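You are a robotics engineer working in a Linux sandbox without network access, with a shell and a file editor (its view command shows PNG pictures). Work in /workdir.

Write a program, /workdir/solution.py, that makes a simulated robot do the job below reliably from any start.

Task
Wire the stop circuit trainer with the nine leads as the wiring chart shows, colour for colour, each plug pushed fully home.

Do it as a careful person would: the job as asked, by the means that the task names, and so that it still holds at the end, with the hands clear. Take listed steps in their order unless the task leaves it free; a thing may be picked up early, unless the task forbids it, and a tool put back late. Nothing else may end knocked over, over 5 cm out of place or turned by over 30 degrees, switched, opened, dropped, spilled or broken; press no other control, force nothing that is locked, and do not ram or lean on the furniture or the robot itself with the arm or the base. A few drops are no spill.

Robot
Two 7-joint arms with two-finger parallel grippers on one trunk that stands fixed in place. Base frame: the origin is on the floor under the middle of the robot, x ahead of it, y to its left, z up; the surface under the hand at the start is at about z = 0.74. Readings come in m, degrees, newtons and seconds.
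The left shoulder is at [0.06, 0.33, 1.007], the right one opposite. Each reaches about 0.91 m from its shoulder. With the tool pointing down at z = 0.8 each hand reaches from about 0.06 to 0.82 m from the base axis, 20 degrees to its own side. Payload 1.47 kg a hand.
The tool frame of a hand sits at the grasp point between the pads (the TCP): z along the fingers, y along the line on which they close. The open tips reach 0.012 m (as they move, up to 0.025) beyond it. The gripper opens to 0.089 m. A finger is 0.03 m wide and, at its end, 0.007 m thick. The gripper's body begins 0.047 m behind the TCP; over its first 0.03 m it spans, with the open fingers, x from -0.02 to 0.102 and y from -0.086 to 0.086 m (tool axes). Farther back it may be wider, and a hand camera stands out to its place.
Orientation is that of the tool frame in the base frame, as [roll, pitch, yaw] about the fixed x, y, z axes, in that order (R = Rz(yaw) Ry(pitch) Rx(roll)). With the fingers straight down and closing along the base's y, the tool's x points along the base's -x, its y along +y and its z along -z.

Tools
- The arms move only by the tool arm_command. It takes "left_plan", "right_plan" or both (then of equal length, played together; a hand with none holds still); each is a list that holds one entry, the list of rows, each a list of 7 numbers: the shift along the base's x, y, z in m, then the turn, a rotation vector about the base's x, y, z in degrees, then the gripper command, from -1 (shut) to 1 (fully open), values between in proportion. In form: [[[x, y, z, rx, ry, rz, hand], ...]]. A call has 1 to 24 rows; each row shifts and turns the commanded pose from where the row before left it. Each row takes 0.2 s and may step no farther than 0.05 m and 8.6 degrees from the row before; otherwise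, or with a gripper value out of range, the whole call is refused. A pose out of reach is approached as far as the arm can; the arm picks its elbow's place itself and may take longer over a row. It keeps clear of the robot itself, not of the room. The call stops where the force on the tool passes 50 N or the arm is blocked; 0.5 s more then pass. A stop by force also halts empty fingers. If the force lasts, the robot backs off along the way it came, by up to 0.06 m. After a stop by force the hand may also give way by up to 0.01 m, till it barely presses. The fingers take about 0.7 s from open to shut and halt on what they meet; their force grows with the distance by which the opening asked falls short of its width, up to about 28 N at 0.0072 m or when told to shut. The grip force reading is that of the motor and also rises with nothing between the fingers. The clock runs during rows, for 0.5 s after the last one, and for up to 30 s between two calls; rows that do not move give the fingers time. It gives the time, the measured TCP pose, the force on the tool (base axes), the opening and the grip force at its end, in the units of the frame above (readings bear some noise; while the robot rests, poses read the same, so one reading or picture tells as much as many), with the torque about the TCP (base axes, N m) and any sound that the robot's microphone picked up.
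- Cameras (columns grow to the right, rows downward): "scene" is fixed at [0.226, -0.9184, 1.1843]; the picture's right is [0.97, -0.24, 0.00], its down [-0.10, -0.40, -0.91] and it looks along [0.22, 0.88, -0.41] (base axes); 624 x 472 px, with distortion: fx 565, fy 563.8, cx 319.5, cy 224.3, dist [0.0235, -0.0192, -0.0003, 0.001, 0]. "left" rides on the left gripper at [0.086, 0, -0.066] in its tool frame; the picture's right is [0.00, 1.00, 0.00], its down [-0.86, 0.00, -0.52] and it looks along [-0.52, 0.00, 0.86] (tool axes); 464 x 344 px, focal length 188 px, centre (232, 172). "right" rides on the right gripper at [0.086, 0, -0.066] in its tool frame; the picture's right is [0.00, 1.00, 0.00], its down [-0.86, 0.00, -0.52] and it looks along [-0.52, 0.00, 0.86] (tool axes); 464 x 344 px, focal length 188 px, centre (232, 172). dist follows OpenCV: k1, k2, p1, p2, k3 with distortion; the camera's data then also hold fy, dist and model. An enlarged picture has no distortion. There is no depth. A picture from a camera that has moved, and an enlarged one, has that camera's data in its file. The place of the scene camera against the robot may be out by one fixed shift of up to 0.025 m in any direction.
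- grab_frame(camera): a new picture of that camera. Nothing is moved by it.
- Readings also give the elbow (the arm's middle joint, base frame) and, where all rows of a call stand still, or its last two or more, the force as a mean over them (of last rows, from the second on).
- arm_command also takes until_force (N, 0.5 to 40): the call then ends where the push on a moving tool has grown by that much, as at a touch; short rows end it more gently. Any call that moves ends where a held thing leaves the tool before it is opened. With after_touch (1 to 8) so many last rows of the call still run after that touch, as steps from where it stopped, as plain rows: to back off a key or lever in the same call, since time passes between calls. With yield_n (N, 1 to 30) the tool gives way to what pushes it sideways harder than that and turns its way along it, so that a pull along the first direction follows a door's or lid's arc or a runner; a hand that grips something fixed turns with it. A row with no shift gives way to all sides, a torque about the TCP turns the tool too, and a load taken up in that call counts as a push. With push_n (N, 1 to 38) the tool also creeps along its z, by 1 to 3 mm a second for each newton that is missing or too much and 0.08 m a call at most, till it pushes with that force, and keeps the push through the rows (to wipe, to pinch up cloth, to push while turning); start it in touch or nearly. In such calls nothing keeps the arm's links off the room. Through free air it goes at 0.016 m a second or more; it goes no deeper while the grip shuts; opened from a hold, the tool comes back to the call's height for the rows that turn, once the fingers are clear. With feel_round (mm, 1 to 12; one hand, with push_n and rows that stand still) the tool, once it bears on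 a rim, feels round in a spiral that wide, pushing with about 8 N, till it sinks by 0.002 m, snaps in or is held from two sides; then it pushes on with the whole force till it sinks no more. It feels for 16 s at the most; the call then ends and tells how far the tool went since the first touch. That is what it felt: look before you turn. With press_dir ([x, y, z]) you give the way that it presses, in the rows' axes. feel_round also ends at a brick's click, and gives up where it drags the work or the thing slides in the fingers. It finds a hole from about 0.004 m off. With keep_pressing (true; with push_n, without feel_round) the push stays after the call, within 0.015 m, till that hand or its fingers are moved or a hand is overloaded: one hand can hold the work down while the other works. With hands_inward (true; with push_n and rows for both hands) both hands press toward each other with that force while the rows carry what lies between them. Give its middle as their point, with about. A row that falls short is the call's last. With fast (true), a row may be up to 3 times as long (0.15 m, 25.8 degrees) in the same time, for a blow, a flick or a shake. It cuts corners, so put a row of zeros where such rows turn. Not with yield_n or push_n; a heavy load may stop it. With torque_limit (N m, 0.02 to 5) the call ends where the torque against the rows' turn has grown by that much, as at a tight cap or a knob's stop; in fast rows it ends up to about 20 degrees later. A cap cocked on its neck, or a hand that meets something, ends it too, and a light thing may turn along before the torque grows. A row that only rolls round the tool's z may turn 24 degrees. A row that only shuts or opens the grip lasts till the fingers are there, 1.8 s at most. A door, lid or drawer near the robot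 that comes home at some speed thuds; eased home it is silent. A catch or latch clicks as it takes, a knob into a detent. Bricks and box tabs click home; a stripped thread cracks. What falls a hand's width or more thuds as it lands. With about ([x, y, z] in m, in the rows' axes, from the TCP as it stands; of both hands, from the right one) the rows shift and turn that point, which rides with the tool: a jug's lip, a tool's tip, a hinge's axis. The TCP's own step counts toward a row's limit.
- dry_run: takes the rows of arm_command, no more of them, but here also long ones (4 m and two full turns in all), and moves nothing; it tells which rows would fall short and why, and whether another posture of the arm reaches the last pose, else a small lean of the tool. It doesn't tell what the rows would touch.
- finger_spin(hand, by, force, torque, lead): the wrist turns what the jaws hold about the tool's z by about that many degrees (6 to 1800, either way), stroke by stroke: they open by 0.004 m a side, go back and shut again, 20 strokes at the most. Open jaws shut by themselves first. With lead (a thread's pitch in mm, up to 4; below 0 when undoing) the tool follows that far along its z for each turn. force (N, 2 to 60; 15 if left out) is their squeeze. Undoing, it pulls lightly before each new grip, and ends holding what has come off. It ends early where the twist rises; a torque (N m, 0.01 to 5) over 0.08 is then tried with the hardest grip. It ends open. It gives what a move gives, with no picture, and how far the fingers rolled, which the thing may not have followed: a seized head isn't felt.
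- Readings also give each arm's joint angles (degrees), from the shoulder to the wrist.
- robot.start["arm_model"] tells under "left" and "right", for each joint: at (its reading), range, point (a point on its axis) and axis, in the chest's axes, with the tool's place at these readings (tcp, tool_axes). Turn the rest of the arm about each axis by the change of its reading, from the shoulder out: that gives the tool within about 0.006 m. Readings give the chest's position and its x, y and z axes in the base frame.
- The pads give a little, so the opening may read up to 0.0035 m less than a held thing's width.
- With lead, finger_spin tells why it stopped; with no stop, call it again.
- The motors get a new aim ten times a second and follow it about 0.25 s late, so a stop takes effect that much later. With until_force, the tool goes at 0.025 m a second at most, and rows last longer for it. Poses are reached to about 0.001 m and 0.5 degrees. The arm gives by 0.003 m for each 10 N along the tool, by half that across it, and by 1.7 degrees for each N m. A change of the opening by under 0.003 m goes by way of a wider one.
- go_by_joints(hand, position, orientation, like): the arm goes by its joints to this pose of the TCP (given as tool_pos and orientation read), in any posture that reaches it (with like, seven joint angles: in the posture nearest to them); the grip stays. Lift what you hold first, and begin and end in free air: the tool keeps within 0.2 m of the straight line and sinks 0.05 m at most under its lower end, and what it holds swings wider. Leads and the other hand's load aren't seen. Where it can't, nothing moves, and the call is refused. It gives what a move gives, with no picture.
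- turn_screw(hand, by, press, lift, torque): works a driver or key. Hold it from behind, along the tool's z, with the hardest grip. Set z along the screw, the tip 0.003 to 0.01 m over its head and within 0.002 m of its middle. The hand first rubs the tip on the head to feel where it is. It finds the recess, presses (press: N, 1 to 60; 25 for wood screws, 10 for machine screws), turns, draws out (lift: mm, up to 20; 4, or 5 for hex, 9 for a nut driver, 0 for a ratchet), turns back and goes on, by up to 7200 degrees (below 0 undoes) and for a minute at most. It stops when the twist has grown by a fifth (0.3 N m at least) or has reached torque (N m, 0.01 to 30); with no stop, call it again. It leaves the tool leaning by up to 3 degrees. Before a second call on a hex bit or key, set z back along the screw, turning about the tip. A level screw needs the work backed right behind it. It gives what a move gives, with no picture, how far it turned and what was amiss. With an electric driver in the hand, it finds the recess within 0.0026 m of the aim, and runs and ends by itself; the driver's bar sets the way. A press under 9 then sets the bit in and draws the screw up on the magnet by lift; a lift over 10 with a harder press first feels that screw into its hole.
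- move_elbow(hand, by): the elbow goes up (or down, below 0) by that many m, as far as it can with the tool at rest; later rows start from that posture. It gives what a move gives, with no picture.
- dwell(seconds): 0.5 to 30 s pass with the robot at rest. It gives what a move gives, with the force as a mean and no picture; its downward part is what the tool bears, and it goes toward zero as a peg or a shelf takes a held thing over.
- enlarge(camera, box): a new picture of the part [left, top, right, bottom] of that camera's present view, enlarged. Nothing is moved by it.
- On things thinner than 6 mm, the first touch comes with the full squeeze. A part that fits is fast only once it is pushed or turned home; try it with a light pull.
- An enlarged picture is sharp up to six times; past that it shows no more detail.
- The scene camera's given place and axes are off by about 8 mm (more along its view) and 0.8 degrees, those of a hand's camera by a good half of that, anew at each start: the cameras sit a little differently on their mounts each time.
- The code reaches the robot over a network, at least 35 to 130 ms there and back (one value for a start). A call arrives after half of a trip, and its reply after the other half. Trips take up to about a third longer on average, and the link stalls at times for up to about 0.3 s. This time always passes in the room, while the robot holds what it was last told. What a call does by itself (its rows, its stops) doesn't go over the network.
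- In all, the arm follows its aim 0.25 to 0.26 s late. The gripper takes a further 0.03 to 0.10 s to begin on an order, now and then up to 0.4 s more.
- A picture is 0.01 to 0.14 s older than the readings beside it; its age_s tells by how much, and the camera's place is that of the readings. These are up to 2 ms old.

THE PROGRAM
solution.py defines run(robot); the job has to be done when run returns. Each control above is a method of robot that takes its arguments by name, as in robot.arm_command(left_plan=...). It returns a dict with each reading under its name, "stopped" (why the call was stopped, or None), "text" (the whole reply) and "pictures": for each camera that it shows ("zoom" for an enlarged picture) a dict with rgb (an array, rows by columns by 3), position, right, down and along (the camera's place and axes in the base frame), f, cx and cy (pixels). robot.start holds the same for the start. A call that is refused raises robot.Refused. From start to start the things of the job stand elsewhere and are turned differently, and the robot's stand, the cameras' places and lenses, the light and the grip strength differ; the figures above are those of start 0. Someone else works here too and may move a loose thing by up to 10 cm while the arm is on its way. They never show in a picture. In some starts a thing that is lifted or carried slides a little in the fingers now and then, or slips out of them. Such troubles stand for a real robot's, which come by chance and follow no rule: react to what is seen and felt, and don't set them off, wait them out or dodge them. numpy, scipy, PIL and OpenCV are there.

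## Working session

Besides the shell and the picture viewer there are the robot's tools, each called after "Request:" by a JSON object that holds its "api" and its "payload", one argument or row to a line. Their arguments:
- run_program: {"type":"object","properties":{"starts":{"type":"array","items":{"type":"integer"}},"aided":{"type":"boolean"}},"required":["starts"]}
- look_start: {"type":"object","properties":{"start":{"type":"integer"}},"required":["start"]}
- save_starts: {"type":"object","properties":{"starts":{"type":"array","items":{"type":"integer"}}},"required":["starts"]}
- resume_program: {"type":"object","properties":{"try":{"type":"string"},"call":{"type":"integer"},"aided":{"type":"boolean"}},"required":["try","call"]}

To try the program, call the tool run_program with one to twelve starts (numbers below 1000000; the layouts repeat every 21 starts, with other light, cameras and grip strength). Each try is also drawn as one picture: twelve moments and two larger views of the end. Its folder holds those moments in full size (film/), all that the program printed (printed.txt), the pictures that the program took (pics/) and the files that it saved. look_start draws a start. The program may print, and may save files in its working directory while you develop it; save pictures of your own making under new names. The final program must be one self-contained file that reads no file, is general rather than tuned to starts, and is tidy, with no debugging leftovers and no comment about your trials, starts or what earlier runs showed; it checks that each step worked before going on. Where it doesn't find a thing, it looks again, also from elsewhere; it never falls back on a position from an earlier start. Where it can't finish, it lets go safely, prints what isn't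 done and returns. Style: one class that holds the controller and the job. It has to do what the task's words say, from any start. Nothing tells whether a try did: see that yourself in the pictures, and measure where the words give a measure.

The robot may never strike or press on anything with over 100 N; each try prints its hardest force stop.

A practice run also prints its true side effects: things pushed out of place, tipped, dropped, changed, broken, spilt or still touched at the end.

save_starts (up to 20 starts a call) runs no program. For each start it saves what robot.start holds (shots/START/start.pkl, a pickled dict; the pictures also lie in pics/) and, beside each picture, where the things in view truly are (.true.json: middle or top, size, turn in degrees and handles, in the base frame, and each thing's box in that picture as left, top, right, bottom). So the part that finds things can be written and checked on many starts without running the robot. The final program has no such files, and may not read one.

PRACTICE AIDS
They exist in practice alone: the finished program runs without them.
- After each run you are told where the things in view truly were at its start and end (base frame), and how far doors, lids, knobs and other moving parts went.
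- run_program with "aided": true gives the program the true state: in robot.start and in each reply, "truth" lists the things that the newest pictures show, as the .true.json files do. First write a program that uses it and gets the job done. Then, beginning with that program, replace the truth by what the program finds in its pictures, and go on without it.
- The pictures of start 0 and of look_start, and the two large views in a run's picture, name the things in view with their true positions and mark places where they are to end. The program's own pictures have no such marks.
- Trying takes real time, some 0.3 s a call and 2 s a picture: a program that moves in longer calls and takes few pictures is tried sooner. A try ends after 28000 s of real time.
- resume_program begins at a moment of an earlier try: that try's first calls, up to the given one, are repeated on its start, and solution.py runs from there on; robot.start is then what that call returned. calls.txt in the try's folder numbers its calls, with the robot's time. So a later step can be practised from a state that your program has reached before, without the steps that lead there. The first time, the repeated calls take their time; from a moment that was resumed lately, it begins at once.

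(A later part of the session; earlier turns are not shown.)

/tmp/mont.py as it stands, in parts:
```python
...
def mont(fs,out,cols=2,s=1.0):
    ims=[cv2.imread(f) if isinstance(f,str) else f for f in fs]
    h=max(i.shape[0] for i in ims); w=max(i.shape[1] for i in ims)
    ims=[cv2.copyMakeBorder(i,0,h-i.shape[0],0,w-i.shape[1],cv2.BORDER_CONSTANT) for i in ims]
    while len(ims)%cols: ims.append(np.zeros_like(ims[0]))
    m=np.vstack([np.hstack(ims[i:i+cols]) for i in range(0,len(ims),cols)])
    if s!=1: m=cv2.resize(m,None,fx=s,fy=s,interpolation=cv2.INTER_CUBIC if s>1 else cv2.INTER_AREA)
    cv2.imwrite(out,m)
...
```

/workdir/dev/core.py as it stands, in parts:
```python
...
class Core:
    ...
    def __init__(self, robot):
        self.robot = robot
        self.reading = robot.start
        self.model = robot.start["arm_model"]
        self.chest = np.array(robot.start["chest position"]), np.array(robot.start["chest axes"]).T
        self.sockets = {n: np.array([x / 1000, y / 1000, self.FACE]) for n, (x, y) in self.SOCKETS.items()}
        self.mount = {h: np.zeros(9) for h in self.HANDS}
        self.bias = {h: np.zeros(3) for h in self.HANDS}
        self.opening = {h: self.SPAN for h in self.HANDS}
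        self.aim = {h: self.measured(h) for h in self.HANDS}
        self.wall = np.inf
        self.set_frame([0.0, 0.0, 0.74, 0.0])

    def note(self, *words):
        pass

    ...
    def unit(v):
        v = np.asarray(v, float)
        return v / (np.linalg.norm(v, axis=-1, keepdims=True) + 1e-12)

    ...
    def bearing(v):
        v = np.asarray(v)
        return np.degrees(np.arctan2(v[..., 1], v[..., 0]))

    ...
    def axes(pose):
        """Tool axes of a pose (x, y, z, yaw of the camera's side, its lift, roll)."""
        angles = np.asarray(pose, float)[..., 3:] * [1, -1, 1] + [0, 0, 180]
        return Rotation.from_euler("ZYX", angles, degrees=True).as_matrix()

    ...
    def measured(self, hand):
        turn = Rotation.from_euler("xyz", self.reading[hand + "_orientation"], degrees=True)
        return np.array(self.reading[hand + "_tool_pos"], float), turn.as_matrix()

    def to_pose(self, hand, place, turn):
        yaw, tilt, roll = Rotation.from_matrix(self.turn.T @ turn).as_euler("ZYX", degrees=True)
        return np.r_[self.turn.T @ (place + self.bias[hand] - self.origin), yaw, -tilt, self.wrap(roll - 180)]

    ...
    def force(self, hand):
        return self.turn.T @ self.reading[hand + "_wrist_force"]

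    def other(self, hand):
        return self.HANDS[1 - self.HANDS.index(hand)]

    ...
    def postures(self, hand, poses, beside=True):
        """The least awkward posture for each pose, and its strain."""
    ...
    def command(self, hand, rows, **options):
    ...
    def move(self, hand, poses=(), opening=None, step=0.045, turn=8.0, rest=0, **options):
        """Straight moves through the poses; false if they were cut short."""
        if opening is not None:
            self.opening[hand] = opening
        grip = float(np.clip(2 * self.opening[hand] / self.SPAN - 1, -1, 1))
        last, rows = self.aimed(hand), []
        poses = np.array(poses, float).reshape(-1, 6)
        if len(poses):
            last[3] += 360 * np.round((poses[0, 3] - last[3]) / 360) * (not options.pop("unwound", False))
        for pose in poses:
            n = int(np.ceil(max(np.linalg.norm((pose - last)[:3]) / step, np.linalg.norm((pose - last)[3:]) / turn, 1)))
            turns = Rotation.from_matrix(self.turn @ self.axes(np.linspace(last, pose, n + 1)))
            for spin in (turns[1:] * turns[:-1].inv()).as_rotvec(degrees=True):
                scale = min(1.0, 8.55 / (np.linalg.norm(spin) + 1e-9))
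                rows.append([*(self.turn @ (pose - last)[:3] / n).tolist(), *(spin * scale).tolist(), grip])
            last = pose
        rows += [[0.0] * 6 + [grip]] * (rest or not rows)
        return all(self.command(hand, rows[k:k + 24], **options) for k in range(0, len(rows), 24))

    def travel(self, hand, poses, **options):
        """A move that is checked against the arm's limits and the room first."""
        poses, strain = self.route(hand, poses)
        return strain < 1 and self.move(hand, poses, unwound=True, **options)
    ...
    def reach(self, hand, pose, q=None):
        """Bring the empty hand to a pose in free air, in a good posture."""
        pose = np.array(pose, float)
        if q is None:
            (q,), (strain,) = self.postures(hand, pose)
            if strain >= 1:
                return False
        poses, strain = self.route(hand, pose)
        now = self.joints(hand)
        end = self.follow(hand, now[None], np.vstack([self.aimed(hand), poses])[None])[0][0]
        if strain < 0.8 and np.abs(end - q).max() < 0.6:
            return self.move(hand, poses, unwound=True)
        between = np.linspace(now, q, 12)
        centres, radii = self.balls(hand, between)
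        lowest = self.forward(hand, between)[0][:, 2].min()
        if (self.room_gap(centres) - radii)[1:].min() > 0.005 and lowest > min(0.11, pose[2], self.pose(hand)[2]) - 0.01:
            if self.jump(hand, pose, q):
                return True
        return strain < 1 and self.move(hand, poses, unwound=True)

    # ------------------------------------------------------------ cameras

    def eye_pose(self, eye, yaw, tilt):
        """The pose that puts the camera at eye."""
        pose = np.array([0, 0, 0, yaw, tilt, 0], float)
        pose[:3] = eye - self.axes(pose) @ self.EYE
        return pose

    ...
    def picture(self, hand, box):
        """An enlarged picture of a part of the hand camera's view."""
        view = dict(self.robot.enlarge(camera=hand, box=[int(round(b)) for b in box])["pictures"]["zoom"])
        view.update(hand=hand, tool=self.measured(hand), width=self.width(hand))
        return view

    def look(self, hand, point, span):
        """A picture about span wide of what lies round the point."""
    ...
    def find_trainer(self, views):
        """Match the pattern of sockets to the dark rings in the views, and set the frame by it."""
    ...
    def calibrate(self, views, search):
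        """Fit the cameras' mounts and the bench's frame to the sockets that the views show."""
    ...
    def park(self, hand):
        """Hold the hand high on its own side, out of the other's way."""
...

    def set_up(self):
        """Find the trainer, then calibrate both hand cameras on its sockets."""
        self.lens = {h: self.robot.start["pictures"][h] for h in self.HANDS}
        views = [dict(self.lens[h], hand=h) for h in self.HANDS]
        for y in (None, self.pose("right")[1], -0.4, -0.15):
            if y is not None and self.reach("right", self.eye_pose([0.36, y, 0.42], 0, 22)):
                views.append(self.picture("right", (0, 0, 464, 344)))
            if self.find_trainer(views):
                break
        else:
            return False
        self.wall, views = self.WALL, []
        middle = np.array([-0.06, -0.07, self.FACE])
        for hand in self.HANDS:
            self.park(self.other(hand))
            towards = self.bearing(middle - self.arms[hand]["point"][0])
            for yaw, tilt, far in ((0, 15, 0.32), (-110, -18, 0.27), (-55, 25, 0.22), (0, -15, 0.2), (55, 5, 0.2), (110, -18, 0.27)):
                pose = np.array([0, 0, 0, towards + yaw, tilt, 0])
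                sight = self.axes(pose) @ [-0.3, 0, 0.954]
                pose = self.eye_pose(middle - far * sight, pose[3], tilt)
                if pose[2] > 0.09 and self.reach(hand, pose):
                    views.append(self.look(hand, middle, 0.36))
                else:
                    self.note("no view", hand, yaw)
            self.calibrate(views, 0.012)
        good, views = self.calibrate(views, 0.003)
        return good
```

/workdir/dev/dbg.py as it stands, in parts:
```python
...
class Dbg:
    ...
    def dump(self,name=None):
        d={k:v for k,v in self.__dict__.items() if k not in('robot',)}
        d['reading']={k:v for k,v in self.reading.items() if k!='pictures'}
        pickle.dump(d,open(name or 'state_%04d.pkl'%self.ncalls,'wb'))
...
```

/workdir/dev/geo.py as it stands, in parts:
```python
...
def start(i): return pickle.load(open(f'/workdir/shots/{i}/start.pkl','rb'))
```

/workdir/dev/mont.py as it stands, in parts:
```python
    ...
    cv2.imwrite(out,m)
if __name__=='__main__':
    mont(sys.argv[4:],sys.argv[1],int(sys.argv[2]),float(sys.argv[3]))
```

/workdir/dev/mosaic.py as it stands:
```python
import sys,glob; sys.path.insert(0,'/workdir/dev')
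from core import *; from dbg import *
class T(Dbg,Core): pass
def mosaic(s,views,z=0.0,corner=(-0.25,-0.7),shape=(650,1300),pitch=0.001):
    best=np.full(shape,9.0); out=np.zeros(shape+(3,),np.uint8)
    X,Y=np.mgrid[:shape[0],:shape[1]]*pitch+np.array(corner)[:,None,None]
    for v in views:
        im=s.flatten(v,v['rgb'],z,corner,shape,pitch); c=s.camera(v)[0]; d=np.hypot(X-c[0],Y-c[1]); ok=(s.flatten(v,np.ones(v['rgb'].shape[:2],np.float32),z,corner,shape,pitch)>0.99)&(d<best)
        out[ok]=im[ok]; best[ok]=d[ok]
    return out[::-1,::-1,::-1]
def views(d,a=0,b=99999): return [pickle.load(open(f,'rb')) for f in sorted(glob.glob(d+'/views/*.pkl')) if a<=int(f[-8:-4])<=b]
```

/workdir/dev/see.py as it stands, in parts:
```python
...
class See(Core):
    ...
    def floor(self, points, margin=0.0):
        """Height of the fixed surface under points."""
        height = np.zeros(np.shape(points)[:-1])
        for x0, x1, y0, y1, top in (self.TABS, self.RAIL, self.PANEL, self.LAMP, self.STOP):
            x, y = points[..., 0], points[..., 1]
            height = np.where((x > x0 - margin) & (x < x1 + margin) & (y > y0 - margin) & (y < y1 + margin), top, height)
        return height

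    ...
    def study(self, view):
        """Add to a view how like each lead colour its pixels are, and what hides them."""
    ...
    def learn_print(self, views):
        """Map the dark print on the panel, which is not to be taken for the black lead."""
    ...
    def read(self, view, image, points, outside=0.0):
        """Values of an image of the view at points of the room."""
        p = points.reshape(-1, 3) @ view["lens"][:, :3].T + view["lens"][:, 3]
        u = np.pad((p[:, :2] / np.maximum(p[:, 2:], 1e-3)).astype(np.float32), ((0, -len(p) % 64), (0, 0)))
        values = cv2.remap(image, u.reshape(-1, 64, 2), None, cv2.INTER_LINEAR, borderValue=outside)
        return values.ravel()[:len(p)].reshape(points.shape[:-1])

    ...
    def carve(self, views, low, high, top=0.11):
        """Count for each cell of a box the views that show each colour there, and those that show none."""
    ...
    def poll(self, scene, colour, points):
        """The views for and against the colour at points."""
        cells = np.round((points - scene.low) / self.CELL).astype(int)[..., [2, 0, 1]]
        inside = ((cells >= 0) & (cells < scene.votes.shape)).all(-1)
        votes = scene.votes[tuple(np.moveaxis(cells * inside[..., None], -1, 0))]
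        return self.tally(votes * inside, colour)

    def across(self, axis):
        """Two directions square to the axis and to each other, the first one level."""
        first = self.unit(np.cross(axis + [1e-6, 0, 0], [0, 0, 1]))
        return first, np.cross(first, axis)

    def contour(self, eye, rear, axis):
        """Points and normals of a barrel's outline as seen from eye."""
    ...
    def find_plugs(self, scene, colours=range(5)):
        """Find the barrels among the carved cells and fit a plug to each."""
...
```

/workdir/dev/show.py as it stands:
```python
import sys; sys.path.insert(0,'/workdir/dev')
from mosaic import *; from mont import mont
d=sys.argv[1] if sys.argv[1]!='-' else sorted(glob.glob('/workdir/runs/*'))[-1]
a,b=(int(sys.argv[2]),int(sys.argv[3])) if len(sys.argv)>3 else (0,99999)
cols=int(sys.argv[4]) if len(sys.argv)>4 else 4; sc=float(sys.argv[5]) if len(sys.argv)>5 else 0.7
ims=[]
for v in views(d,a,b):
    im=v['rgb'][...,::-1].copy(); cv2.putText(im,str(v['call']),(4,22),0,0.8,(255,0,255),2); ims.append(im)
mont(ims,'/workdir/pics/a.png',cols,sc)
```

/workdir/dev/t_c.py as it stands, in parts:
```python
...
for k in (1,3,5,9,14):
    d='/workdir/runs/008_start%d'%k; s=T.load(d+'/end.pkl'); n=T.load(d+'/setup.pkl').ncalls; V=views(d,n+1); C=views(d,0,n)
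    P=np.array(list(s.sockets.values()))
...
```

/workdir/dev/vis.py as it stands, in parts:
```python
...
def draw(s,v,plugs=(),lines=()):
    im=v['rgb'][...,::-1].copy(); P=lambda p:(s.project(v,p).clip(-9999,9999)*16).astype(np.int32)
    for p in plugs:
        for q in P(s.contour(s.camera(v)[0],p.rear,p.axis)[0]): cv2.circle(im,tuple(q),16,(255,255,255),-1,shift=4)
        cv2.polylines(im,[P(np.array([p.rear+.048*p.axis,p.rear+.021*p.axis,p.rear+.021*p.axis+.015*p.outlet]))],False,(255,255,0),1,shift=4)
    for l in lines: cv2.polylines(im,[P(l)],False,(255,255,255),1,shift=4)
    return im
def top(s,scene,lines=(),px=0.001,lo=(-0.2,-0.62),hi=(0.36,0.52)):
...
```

View /workdir/pics/a.png

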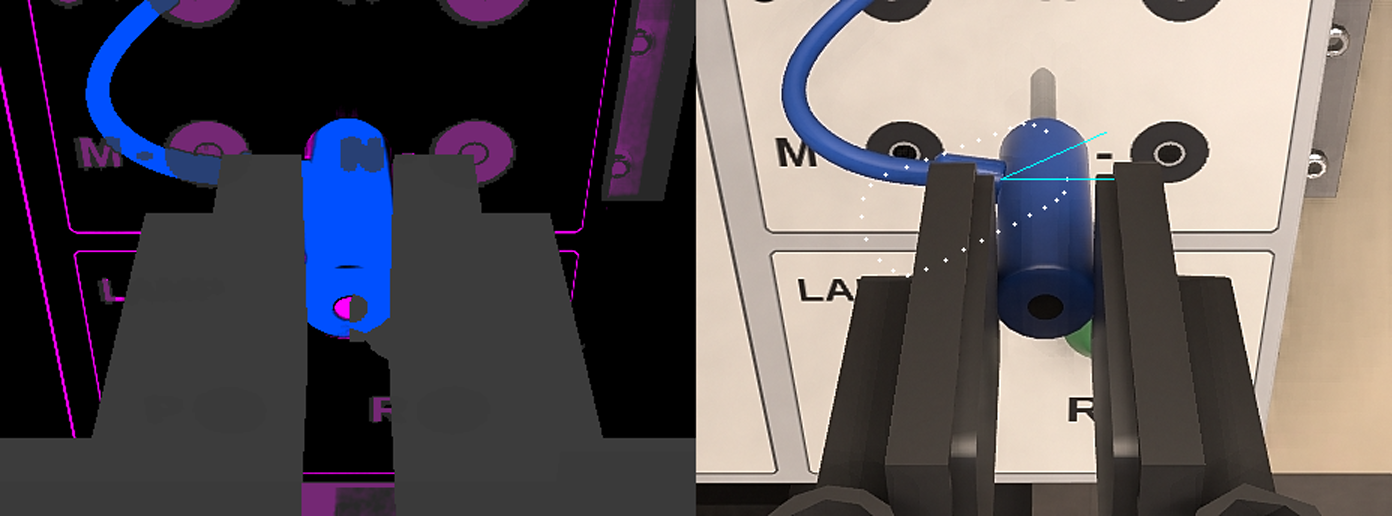

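```bash
cd /workdir/dev
python - <<'E'
import re
p='core.py'; s=open(p).read()
s=s.replace('''        rows += [[0.0] * 6 + [grip]] * (rest or not rows)
        return all(self.command(hand, rows[k:k + 24], **options) for k in range(0, len(rows), 24))
''','''        rows += [[0.0] * 6 + [grip]] * (rest or not rows)
        done = all(self.command(hand, rows[k:k + 24], **options) for k in range(0, len(rows), 24))
        if rest and np.linalg.norm(self.force(hand)) < 2.5:
            self.aim[hand] = self.measured(hand)
        return done
''')
s=s.replace('''        if strain < 0.8 and np.abs(end - q).max() < 0.6:
            return self.move(hand, poses, unwound=True)''','''        if strain < 0.8 and np.abs(end - q).max() < 0.6:
            return self.move(hand, poses, unwound=True, rest=1)''')
s=s.replace("        return strain < 1 and self.move(hand, poses, unwound=True)\n\n    # ----","        return strain < 1 and self.move(hand, poses, unwound=True, rest=1)\n\n    # ----")
i=s.index('    def set_up(self):')
s=s[:i]+'''    def engage(self, hand):
        """Make room for this hand's work."""
        if self.working != hand:
            self.park(self.other(hand))
            self.working = hand

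    def viewpoints(self, hand, centre, span):
        """Poses from which the hand's camera sees a place from four sides, with their postures."""
        height = centre[2] + np.clip(0.16 + 0.32 * span, 0.22, 0.33)
        ring = 0.42 * (height - centre[2]) * np.array([(0, 1, 0), (1, 0, 0), (0, -1, 0), (-1, 0, 0)])
        inward = self.unit((self.arms[hand]["point"][0] - centre) * [1, 1, 0])
        poses = []
        for offset in ring:
            for shift in (0, 0.05, 0.1, -0.05, -0.1):
                eye = np.r_[centre[:2], height] + offset + shift * inward
                poses.append(self.eye_pose(eye, 0, 12 - np.degrees(np.arctan2(eye[0] - centre[0], height - centre[2]))))
        q, strain = self.postures(hand, np.array(poses), False)
        best = (strain.reshape(4, 5).clip(0.6) + 0.05 * np.arange(5)).argmin(1) + 5 * np.arange(4)
        return [(poses[k], q[k]) for k in best if strain[k] < 1]

    def inspect(self, hand, centre, span):
        """Pictures of a place from several sides."""
        self.engage(hand)
        stops, views = self.viewpoints(hand, centre, span), []
        first = int(np.argmin([np.abs(pose - self.pose(hand))[:3].sum() for pose, _ in stops] or [0]))
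        for pose, q in stops[first:] + stops[:first]:
            if self.reach(hand, pose, q):
                views.append(self.look(hand, centre, span))
        return views

    def set_up(self):
        """Find the trainer, then calibrate both hand cameras on its sockets; gives the pictures taken."""
        self.lens = {h: self.robot.start["pictures"][h] for h in self.HANDS}
        views = [dict(self.lens[h], hand=h) for h in self.HANDS]
        for y in (None, self.pose("right")[1], -0.4, -0.15):
            if y is not None and self.reach("right", self.eye_pose([0.36, y, 0.42], 0, 22)):
                views.append(self.picture("right", (0, 0, 464, 344)))
            if self.find_trainer(views):
                break
        else:
            return []
        self.wall, views = self.WALL, []
        middle = np.array([-0.06, -0.07, self.FACE])
        for hand, side in zip(self.HANDS, (0.1, -0.2)):
            self.engage(hand)
            towards = self.bearing(middle - self.arms[hand]["point"][0])
            for yaw, tilt, far in ((-110, -18, 0.27), (-55, 25, 0.22), (55, 5, 0.2), (110, -18, 0.27)):
                pose = np.array([0, 0, 0, towards + yaw, tilt, 0])
                sight = self.axes(pose) @ [-0.3, 0, 0.954]
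                pose = self.eye_pose(middle - far * sight, pose[3], tilt)
                if pose[2] > 0.09 and self.reach(hand, pose):
                    views.append(self.look(hand, middle, 0.36))
            for x, y, z, tilt in ((-0.12, 0.12, 0.2, 10), (0.04, 0.0, 0.2, 10), (-0.12, -0.12, 0.2, 10), (-0.2, 0.0, 0.3, 10)):
                if self.reach(hand, self.eye_pose(middle + [x + 0.06, y + side / 2 + 0.035, z], 0, tilt)):
                    views.append(self.look(hand, middle, 0.36))
            self.calibrate(views, 0.012)
        good, views = self.calibrate(views, 0.003)
        return views if good else []
'''
s=s.replace("        self.wall = np.inf\n","        self.wall, self.working = np.inf, None\n")
open(p,'w').write(s)
E
cat > ../solution.py <<'E'
import sys; sys.path.insert(0,'/workdir/dev')
from see import *; from dbg import *
class T(Dbg,See): pass
def run(robot):
    s=T(robot)
    V=s.set_up(); s.note('setup',len(V)); s.learn_print(V); s.dump('setup.pkl')
    for hand,y in (('right',-0.33),('right',-0.03),('left',0.27)):
        s.note(hand,y,len(s.inspect(hand,np.array([0.06,y,0.0]),0.55)))
    s.dump('end.pkl')
E
```

```text
(no output)
```

Request:
{"api": "run_program", "payload": {
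  "starts": [1,4]
}}

```text
start 1: the program ran to its end; ended at 82 s after 60 calls; force stops 0; side effects: none; picture: runs/015_start1/film.png
truly, at the start (base frame, m): yellow lead middle [0.659, 0.391, 0.746]; yellow plug middle [0.785, 0.367, 0.746], turned -55.0 degrees; yellow plug middle [0.577, 0.285, 0.746], turned 4.0 degrees; yellow lead middle [0.616, 0.322, 0.751]; yellow plug middle [0.545, 0.416, 0.746], turned 83.0 degrees; yellow plug middle [0.554, 0.339, 0.746], turned 82.0 degrees; green lead middle [0.672, 0.37, 0.752]; green plug middle [0.747, 0.459, 0.746], turned 80.0 degrees; green plug middle [0.639, 0.408, 0.745], turned -62.0 degrees; green lead middle [0.75, 0.067, 0.753]; green plug middle [0.694, 0.145, 0.768], turned -90.0 degrees; green plug middle [0.66, 0.003, 0.747], turned -52.0 degrees; black lead middle [0.695, -0.092, 0.758]; black plug middle [0.644, 0.04, 0.747], turned -5.0 degrees; black plug middle [0.638, -0.186, 0.747], turned -93.0 degrees; blue lead middle [0.67, 0.096, 0.765]
truly, at the end (base frame, m): yellow lead middle [0.659, 0.391, 0.746]; yellow plug middle [0.785, 0.367, 0.746], turned -55.0 degrees; yellow plug middle [0.577, 0.285, 0.746], turned 4.0 degrees; yellow lead middle [0.616, 0.322, 0.751]; yellow plug middle [0.545, 0.416, 0.746], turned 83.0 degrees; yellow plug middle [0.554, 0.339, 0.746], turned 82.0 degrees; green lead middle [0.672, 0.37, 0.752]; green plug middle [0.747, 0.459, 0.746], turned 80.0 degrees; green plug middle [0.639, 0.408, 0.745], turned -62.0 degrees; green lead middle [0.75, 0.067, 0.753]; green plug middle [0.694, 0.145, 0.768], turned -90.0 degrees; green plug middle [0.66, 0.003, 0.747], turned -52.0 degrees; black lead middle [0.695,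 -0.092, 0.758]; black plug middle [0.644, 0.04, 0.747], turned -5.0 degrees; black plug middle [0.638, -0.186, 0.747], turned -93.0 degrees; blue lead middle [0.67, 0.096, 0.765]

start 4: the program ran to its end; ended at 82 s after 57 calls; force stops 0; side effects: none; picture: runs/015_start4/film.png
truly, at the start (base frame, m): yellow lead middle [0.528, 0.392, 0.746]; yellow plug middle [0.514, 0.467, 0.746], turned -99.0 degrees; yellow plug middle [0.568, 0.45, 0.746], turned 169.0 degrees; yellow lead middle [0.41, 0.293, 0.764]; yellow plug middle [0.455, 0.39, 0.746], turned -61.0 degrees; yellow plug middle [0.467, 0.217, 0.746], turned 8.0 degrees; green lead middle [0.519, 0.168, 0.758]; green plug middle [0.45, 0.177, 0.747], turned 2.0 degrees; green plug middle [0.439, 0.073, 0.764], turned -33.0 degrees; green lead middle [0.5, 0.17, 0.76]; green plug middle [0.478, 0.113, 0.768], turned -49.0 degrees; green plug middle [0.465, 0.266, 0.746], turned 6.0 degrees; black lead middle [0.491, 0.263, 0.756]; black plug middle [0.393, 0.291, 0.746], turned 97.0 degrees; black plug middle [0.479, 0.328, 0.768], turned -77.0 degrees; blue lead middle [0.356, -0.258, 0.751]
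truly, at the end (base frame, m): yellow lead middle [0.528, 0.392, 0.746]; yellow plug middle [0.514, 0.467, 0.746], turned -99.0 degrees; yellow plug middle [0.568, 0.45, 0.746], turned 169.0 degrees; yellow lead middle [0.41, 0.293, 0.764]; yellow plug middle [0.455, 0.39, 0.746], turned -61.0 degrees; yellow plug middle [0.467, 0.217, 0.746], turned 8.0 degrees; green lead middle [0.519, 0.168, 0.758]; green plug middle [0.45, 0.177, 0.747], turned 2.0 degrees; green plug middle [0.439, 0.073, 0.764], turned -33.0 degrees; green lead middle [0.5, 0.17, 0.76]; green plug middle [0.478, 0.113, 0.768], turned -49.0 degrees; green plug middle [0.465, 0.266, 0.746], turned 6.0 degrees; black lead middle [0.491, 0.263, 0.756]; black plug middle [0.393, 0.291, 0.746], turned 97.0 degrees; black plug middle [0.479, 0.328, 0.768], turned -77.0 degrees; blue lead middle [0.356, -0.258, 0.751]
```

```bash
cd /workdir/dev; cut -c1-330 ../runs/015_start4/log.txt; cat > t_b.py <<'E'
from vis import *
class T(Dbg,See):
    def note(s,*a): pass
def truth(s,k):
    T_={}
    for f in glob.glob('/workdir/shots/%d/pics/*.true.json'%(k%21)):
        j=json.load(open(f)); j=j if isinstance(j,list) else j.get('things',j)
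        for t in j:
            if 'plug' in t['name']: T_[(t['name'],tuple(t['centre']))]=t
    return [(s.COLOURS.index(n.split()[0]),s.turn.T@(np.array(m)-s.origin),t) for (n,m),t in T_.items()]
def load(k,run='015'):
    d='/workdir/runs/%s_start%d'%(run,k); n=T.load(d+'/setup.pkl').ncalls; V=views(d,n+1)
    if run!='008': return T.load(d+'/setup.pkl'),V
    if not os.path.exists(d+'/cal.pkl'):
        s=T.load(d+'/end.pkl'); s.calibrate(views(d),0.003); s.learn_print(views(d,0,n)); s.dump(d+'/cal.pkl')
    return T.load(d+'/cal.pkl'),V
if __name__=='__main__':
  ims=[]
  for k in map(int,sys.argv[2:]):
    s,V=load(k,sys.argv[1])
    t=time.time(); [s.study(v) for v in V]; t1=time.time(); sc=s.carve(V,np.array([-1,-1]),np.array([1,1])); t2=time.time(); s.find_plugs(sc); t3=time.time()
    out=[]
    for c,m,tt in truth(s,k):
        e=[(np.linalg.norm(p.rear+0.024*p.axis+0.0045*p.outlet-m),i) for i,p in enumerate(sc.plugs) if p.colour==c]
        out.append('%s%.0f'%('ygbrk'[c],min(e)[0]*1000 if e else 999))
    print(k,'t %.1f %.1f %.1f'%(t1-t,t2-t1,t3-t2),[sum(p.colour==c for p in sc.plugs) for c in range(5)],' '.join(out),'| q',' '.join('%s%.0f/%.0f'%('ygbrk'[p.colour],p.quality*100,p.margin*100) for p in sc.plugs if p.quality<0.75 or p.margin<0.25))
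    ims.append(top(s,sc,lo=(-0.2,-0.58),hi=(0.33,0.48)))
  mont(ims[:2],'/workdir/pics/a.png',1)
E
python t_b.py 015 1 4; cp ../pics/a.png ../pics/b.png; python show.py /workdir/runs/015_start4 34 99 4 0.7
```

```text
[   0    0.0     1] trainer (np.float32(0.39667124), array([0.376, 0.108]), np.float64(0.0))
[  15   21.9     2] calibrated [17, 10, 16, 14, 14, 8, 5] 0.06328969490037524 [ 0.3797  0.1042  0.7409 -0.0004] {'left': array([-0.0029,  0.0049, -0.0059,  0.0082,  0.0016, -0.0018,  0.    , -0.    ,  0.    ]), 'right': array([-0., -0., -0., -0.,  0.,  0.,  0.,  0.,  0.])} {'left': array([-0.0003, -0.0009,  0.0006]), 'right': ar
[  32   49.0     4] calibrated [17, 10, 16, 14, 16, 8, 5, 14, 18, 12, 14, 8, 15, 4, 5] 0.06672268604359216 [0.3796 0.1049 0.7403 0.0002] {'left': array([-0.003 ,  0.0049, -0.0059,  0.0082,  0.0014, -0.0015, -0.0001,  0.0007, -0.0006]), 'right': array([ 0.0025,  0.0011,  0.0028,  0.0084,  0.0059,  0.0049,  0.0001, -0.0007,  0.000
[  32   49.0     4] calibrated [17, 10, 16, 14, 16, 8, 5, 14, 18, 13, 14, 8, 14, 4, 5] 0.06769234615807265 [0.3796 0.1049 0.7403 0.0002] {'left': array([-0.003 ,  0.0049, -0.0059,  0.0082,  0.0014, -0.0015, -0.0001,  0.0007, -0.0006]), 'right': array([ 0.0025,  0.0011,  0.0028,  0.0084,  0.0059,  0.0049,  0.0001, -0.0007,  0.000
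[  32   49.0     4] setup 15
[  40   62.0     7] right -0.33 4
[  48   69.9     7] right -0.03 4
[  57   81.7     8] left 0.27 4
1 t 1.0 1.1 5.7 [3, 5, 4, 4, 4] y225 y3 y2 y2 g2 g0 g3 g1 k1 k1 | q y72/64 y63/56 y45/43 g46/89 b72/50 b68/56 b58/39 b71/57 r73/47 r48/26 r61/60 k42/63 k65/66 k45/100 k45/83
4 t 1.2 1.3 3.8 [5, 5, 6, 5, 1] y1 y0 y0 y0 g1 g4 g2 g1 k95 k14 | q y72/70 y47/31 g70/26 g62/16 g44/4 b65/40 b68/31 b49/84 b43/84 r67/119 r50/2 k43/73
```

View /workdir/pics/a.png

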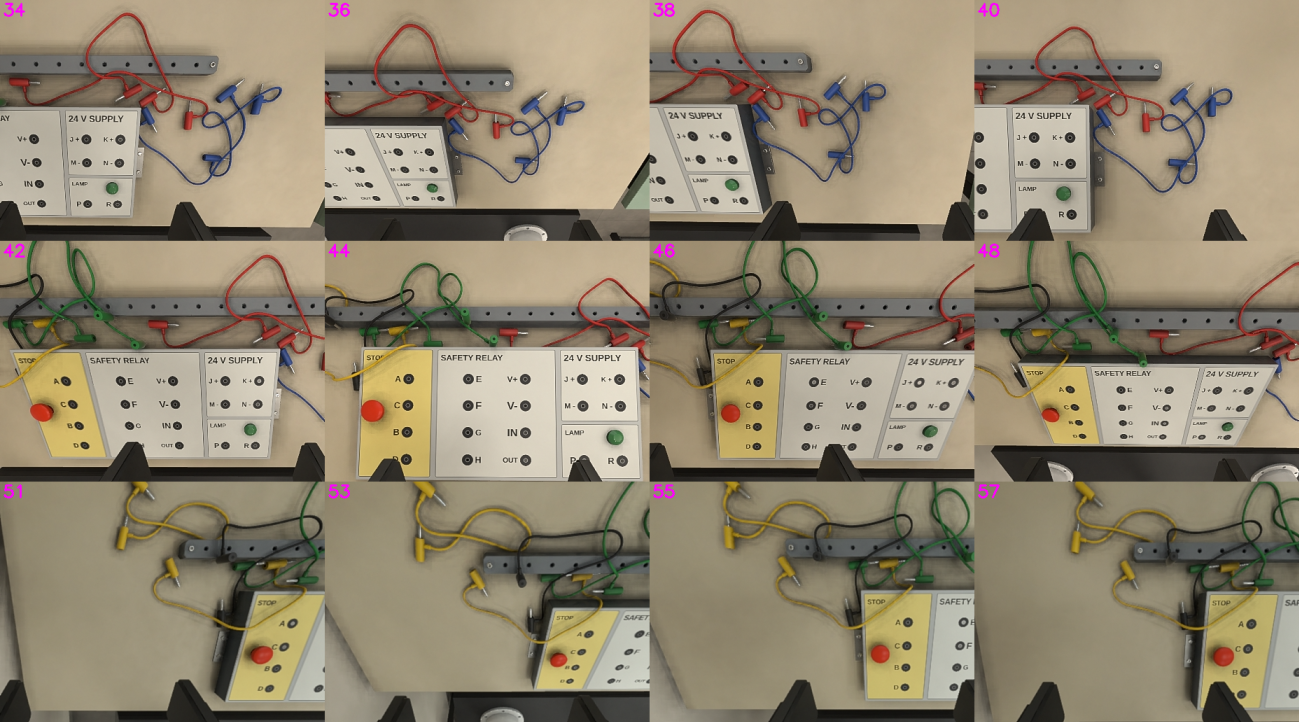

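View /workdir/pics/b.png

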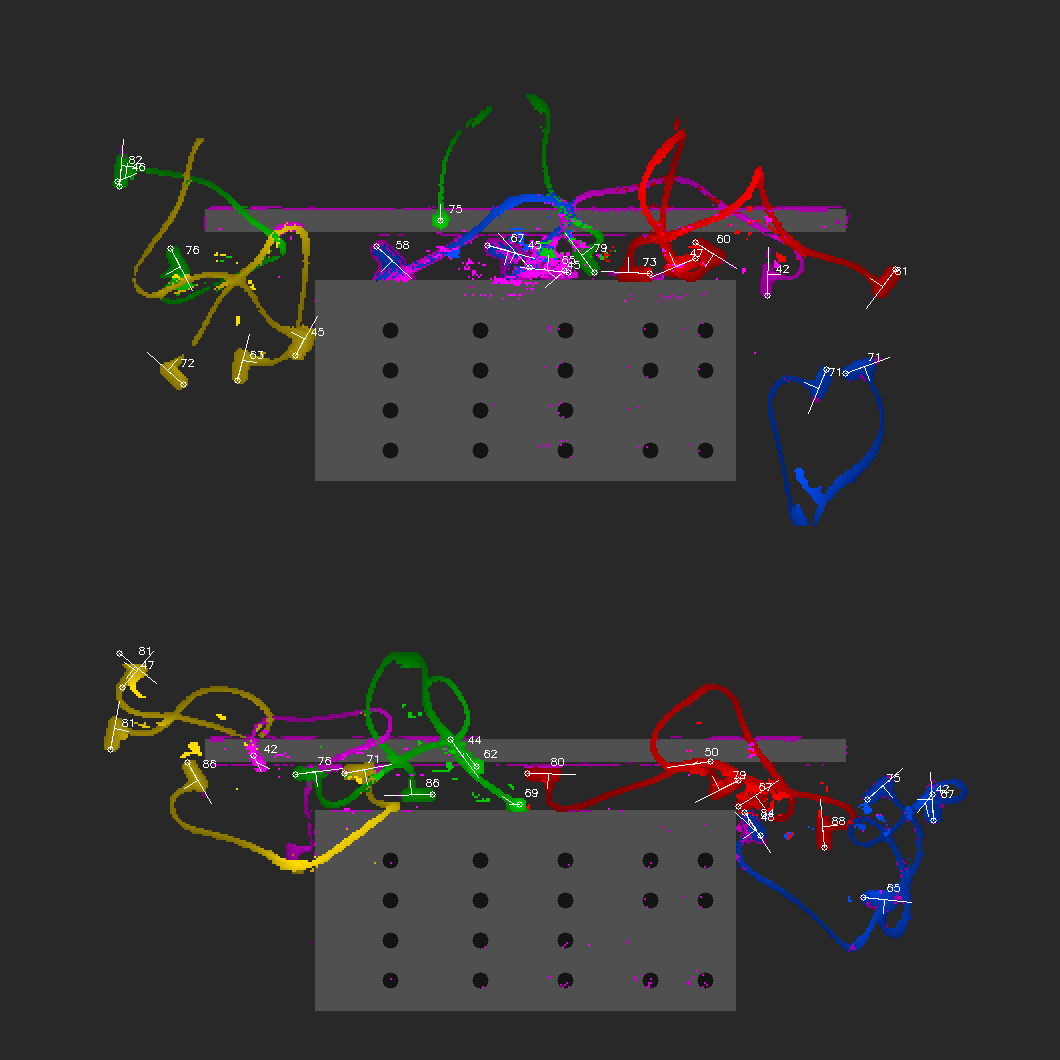

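```bash
cd /workdir/dev; cat >> see.py <<'E'

    def trace(self, scene, plug, ends):
        """Follow the cable from a plug to the likeliest of the other plugs; gives the doubt, that plug and the path."""
        step, tree = 0.005, cKDTree(np.vstack([scene.points[plug.colour], [9, 9, 9]]))
        others = cKDTree(np.vstack([p for k, p in enumerate(scene.points) if k != plug.colour] + [[9, 9, 9]]))
        bends = np.radians([0] + [9] * 6 + [20] * 10)
        rolls = np.r_[0, np.arange(6) / 6, np.arange(10) / 10] * 2 * np.pi
        paths, ways = (plug.rear + self.OUTLET * plug.axis + 0.012 * plug.outlet)[None, None], plug.outlet[None]
        costs, best = np.zeros(1), (np.inf, None, None)
        for k in range(1, 66):
            first, second = self.across(ways)
            new = (np.cos(bends)[:, None] * ways[:, None] + np.sin(bends)[:, None] * (
                np.cos(rolls)[:, None] * first[:, None] + np.sin(rolls)[:, None] * second[:, None])).reshape(-1, 3)
            points = np.repeat(paths[:, -1], len(bends), 0) + step * new
            off = (tree.query(points, distance_upper_bound=0.005)[0].clip(0.0012, 0.005) - 0.0012) / 0.0038
            hits, misses = self.poll(scene, plug.colour, points)
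            cost = off * np.where(misses > hits + 1, 2.0, 0.8) + 3 * (points[:, 2] < self.floor(points, -0.002) - 0.001)
            cost += (costs[:, None] + 0.35 * (bends / bends[-1]) ** 2).ravel()
            if k > 6:
                back = np.linalg.norm(points.reshape(len(paths), 1, -1, 3)[:, :, :1] - paths[:, :-4, None], axis=3).min(1)
                cost += 0.6 * np.repeat(back[:, 0] < 0.005, len(bends))
            order = np.argsort(cost)
            cells = np.c_[np.round(points[order] / 0.004), np.round(new[order] * 2)] @ 1000.0 ** np.arange(-3, 3)
            keep = order[np.sort(np.unique(cells, return_index=True)[1])[:160]]
            paths, ways, costs = np.concatenate([paths[keep // len(bends)], points[keep, None]], 1), new[keep], cost[keep]
            length = k * step + 0.024
            for end in ends if length > 0.22 else ():
                miss = np.linalg.norm(paths[:, -1] - end.rear - self.OUTLET * end.axis - 0.012 * end.outlet, axis=1)
                doubt = costs + (miss / 0.005) ** 2 + 3 * (1 + ways @ end.outlet) + ((length - self.LEAD) / 0.015) ** 2
                if doubt.min() < best[0]:
                    best = doubt.min(), end, paths[doubt.argmin()]
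            if k == 54:
                open_ended = costs[0] + 15, None, paths[0]
        return min(best, open_ended, key=lambda found: found[0])

    def gauge(self, view, colour, rear, axis, anchor):
        """Find a held plug by its barrel's two ends; anchor (s, normal, level) is a plane through a point of it."""
        eye, (s, normal, level) = self.study(view)["eye"], anchor
        sideways = self.axes(self.to_pose(view["hand"], *view["tool"]))[:, 1]
        for reach, wide in ((0.013, 0.0015), (0.003, 0.001), (0.001, 0.0006)):
            points, normals = self.contour(eye, rear, axis)
            ends, scores = [], []
            for arc, end in ((slice(16, 23), rear), (slice(23, 29), rear + self.BARREL * axis)):
                a, b = np.mgrid[-reach:reach:41j, -wide:wide:9j].reshape(2, -1, 1)
                shifts = a * self.unit(np.cross(end - eye, sideways)) + b * sideways
                depths = np.array([-1.5, -1, -0.4, 0.4, 1, 1.5]) * max(0.0006, reach / 10)
                probes = points[arc, None] + normals[arc, None] * depths[:, None] + shifts[:, None, None]
                like = self.read(view, view["like"][colour], probes) * (self.read(view, view["hidden"], probes, 9.0) < 1)
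                score = (like[..., :3].mean(2) * (1 - like[..., 3:].mean(2))).mean(1)
                weight = np.exp((score - score.max()) / 0.02)
                ends.append(end + weight @ shifts / weight.sum() - eye)
                scores.append(score.max())

            def misses(t):
                a, b = t[0] * ends[0], t[1] * ends[1]
                return np.array([np.linalg.norm(b - a) - self.BARREL, (eye + a + (b - a) * s / self.BARREL) @ normal - level]) * 1000

            fit = optimize.least_squares(misses, [1.0, 1.0], x_scale=0.01)
            rear, axis = eye + fit.x[0] * ends[0], self.unit(fit.x[1] * ends[1] - fit.x[0] * ends[0])
        return rear, axis, min(scores) * (fit.cost < 1)
E
cat > t_d.py <<'E'
from vis import *
from t_b import load
s,V=load(1,'008')
ims=[]
for f,guesses in (('011_start1/views/0053',((0,21,0),(-5,15,0),(-3,20,8),(2,22,-8))),('011_start1/views/0035',((0,19,-90),(4,19,-80))),('013_start1/views/0058',((-5,15,0),))):
  v=pickle.load(open('/workdir/runs/%s.pkl'%f,'rb')); s.study(v)
  P=s.to_pose(v['hand'],*v['tool']); R=s.axes(P)
  for x,z,th in guesses:
    a=np.array([np.sin(np.radians(th)),0,np.cos(np.radians(th))])
    an=(0.048,R[:,2],P[:3]@R[:,2]+0.069) if th>-45 else (0.007,R[:,2],P[:3]@R[:,2]+0.020)
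    t=time.time(); r,ax,q=s.gauge(v,2,P[:3]+R@np.array([x,0,z])/1000,R@a,an)
    print((r-P[:3])@R*1000,ax@R,(r+0.048*ax-P[:3])@R*1000,q,time.time()-t)
  ims.append(draw(s,v,[Record(rear=r,axis=ax,outlet=R[:,1])]))
mont(ims,'/workdir/pics/a.png',3,1)
E
python t_d.py
cat > t_e.py <<'E'
from vis import *
from t_b import load
ims=[]
for k in map(int,sys.argv[2:]):
    s,V=load(k,sys.argv[1]); sc=s.carve(V,np.array([-1,-1]),np.array([1,1])); s.find_plugs(sc); L=[]; out=[]; t=time.time()
    for i,p in enumerate(sc.plugs):
        d,e,path=s.trace(sc,p,[q for q in sc.plugs if q.colour==p.colour and q is not p])
        out.append('%s%d>%s d%.0f L%.0f'%('ygbrk'[p.colour],i,[j for j,q in enumerate(sc.plugs) if q is e],d,(len(path)-1)*5+24))
        if d<15: L.append(path)
    print(k,'%.1f'%(time.time()-t),' | '.join(out))
    ims.append(top(s,sc,L,lo=(-0.2,-0.58),hi=(0.33,0.48)))
mont(ims[:2],'/workdir/pics/b.png',1)
E
python t_e.py 008 1 4
```

```text
[-1.6547 -0.4278 21.0403] [-0.0384  0.0145  0.9992] [-3.4956  0.266  69.    ] 0.6569658 0.03063654899597168
[-1.6027 -0.4616 21.0452] [-0.0405  0.0157  0.9991] [-3.5449  0.2918 69.    ] 0.65977323 0.029015302658081055
[-1.7308 -0.4206 21.0306] [-0.0329  0.0139  0.9994] [-3.3088  0.2486 69.    ] 0.647642 0.02148270606994629
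[-1.5201 -0.3832 21.0547] [-0.0458  0.0133  0.9989] [-3.7208  0.2566 69.    ] 0.6657881 0.026588916778564453
[ 2.4072 -0.4003 19.3342] [-0.9954  0.0119  0.0951] [-45.3717   0.1718  23.8994] 0.623635 0.027892112731933594
[ 2.375  -0.3198 19.2656] [-0.9944  0.0089  0.1049] [-45.3582   0.1075  24.3013] 0.61424667 0.030051708221435547
[-1.4037  0.7647 21.107 ] [-0.0581 -0.0328  0.9978] [-4.1939 -0.81   69.    ] 0.54605 0.024646997451782227
1 4.8 y0>[3] d11 L329 | y1>[0] d29 L299 | y2>[] d20 L294 | y3>[] d20 L294 | g4>[] d33 L294 | g5>[] d21 L294 | g6>[] d25 L294 | g7>[] d19 L294 | g8>[] d26 L294 | g9>[] d43 L294 | b10>[] d21 L294 | b11>[] d21 L294 | b12>[] d23 L294 | b13>[] d37 L294 | r14>[] d20 L294 | r15>[] d21 L294 | r16>[] d21 L294 | r17>[] d20 L294 | k18>[] d22 L294 | k19>[] d22 L294
4 4.6 y0>[] d19 L294 | y1>[] d20 L294 | y2>[] d20 L294 | y3>[] d21 L294 | y4>[] d21 L294 | g5>[9] d10 L329 | g6>[7] d8 L274 | g7>[] d18 L294 | g8>[] d48 L294 | g9>[5] d11 L334 | b10>[11] d15 L264 | b11>[14] d14 L274 | b12>[] d55 L294 | b13>[] d19 L294 | b14>[11] d32 L319 | r15>[] d22 L294 | r16>[] d20 L294 | r17>[16] d10 L299 | r18>[17] d26 L234 | r19>[15] d29 L244 | k20>[] d29 L294 | k21>[] d31 L294
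```

View /workdir/pics/a.png

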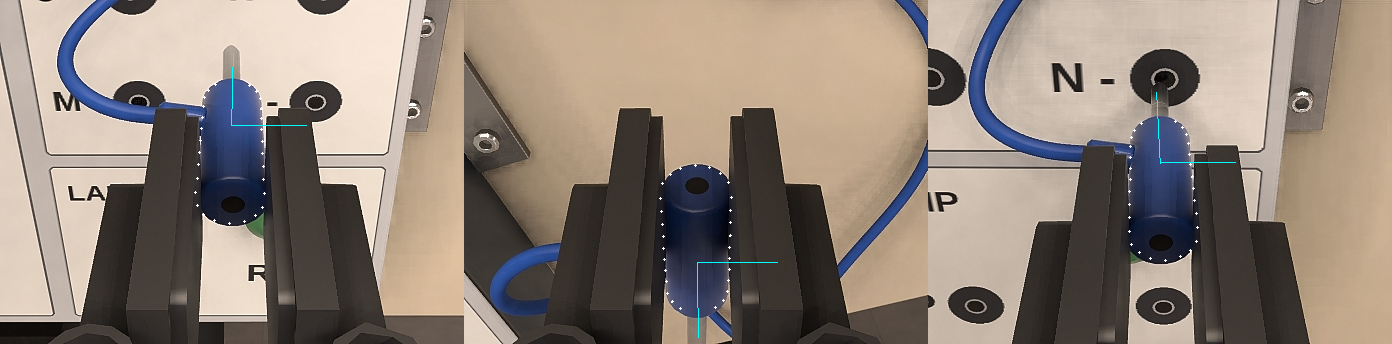

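```bash
cd /workdir/dev; sed -i 's/for k in range(1, 66):/for k in range(1, 90):/; s|((length - self.LEAD) / 0.015) \*\* 2|((length - self.LEAD) / 0.15) ** 2|; s/costs\[0\] + 15/costs[0] + 45/' see.py; sed -i 's/if d<15/if d<25/' t_e.py; python t_e.py 008 1 4
```

```text
1 7.1 y0>[1] d6 L384 | y1>[0] d29 L299 | y2>[3] d7 L389 | y3>[2] d7 L399 | g4>[6] d20 L394 | g5>[7] d8 L399 | g6>[4] d37 L364 | g7>[5] d8 L394 | g8>[4] d32 L389 | g9>[] d73 L294 | b10>[11] d8 L394 | b11>[10] d9 L399 | b12>[13] d17 L389 | b13>[] d67 L294 | r14>[17] d8 L404 | r15>[16] d10 L394 | r16>[15] d9 L399 | r17>[14] d7 L409 | k18>[] d52 L294 | k19>[18] d16 L439
4 8.3 y0>[1] d8 L384 | y1>[0] d9 L389 | y2>[4] d8 L399 | y3>[2] d9 L404 | y4>[2] d8 L404 | g5>[9] d6 L334 | g6>[7] d4 L269 | g7>[5] d6 L389 | g8>[] d78 L294 | g9>[5] d6 L334 | b10>[11] d8 L259 | b11>[13] d7 L384 | b12>[] d85 L294 | b13>[11] d7 L389 | b14>[11] d29 L324 | r15>[19] d9 L229 | r16>[17] d8 L364 | r17>[18] d5 L224 | r18>[17] d5 L224 | r19>[15] d15 L244 | k20>[] d59 L294 | k21>[] d61 L294
```

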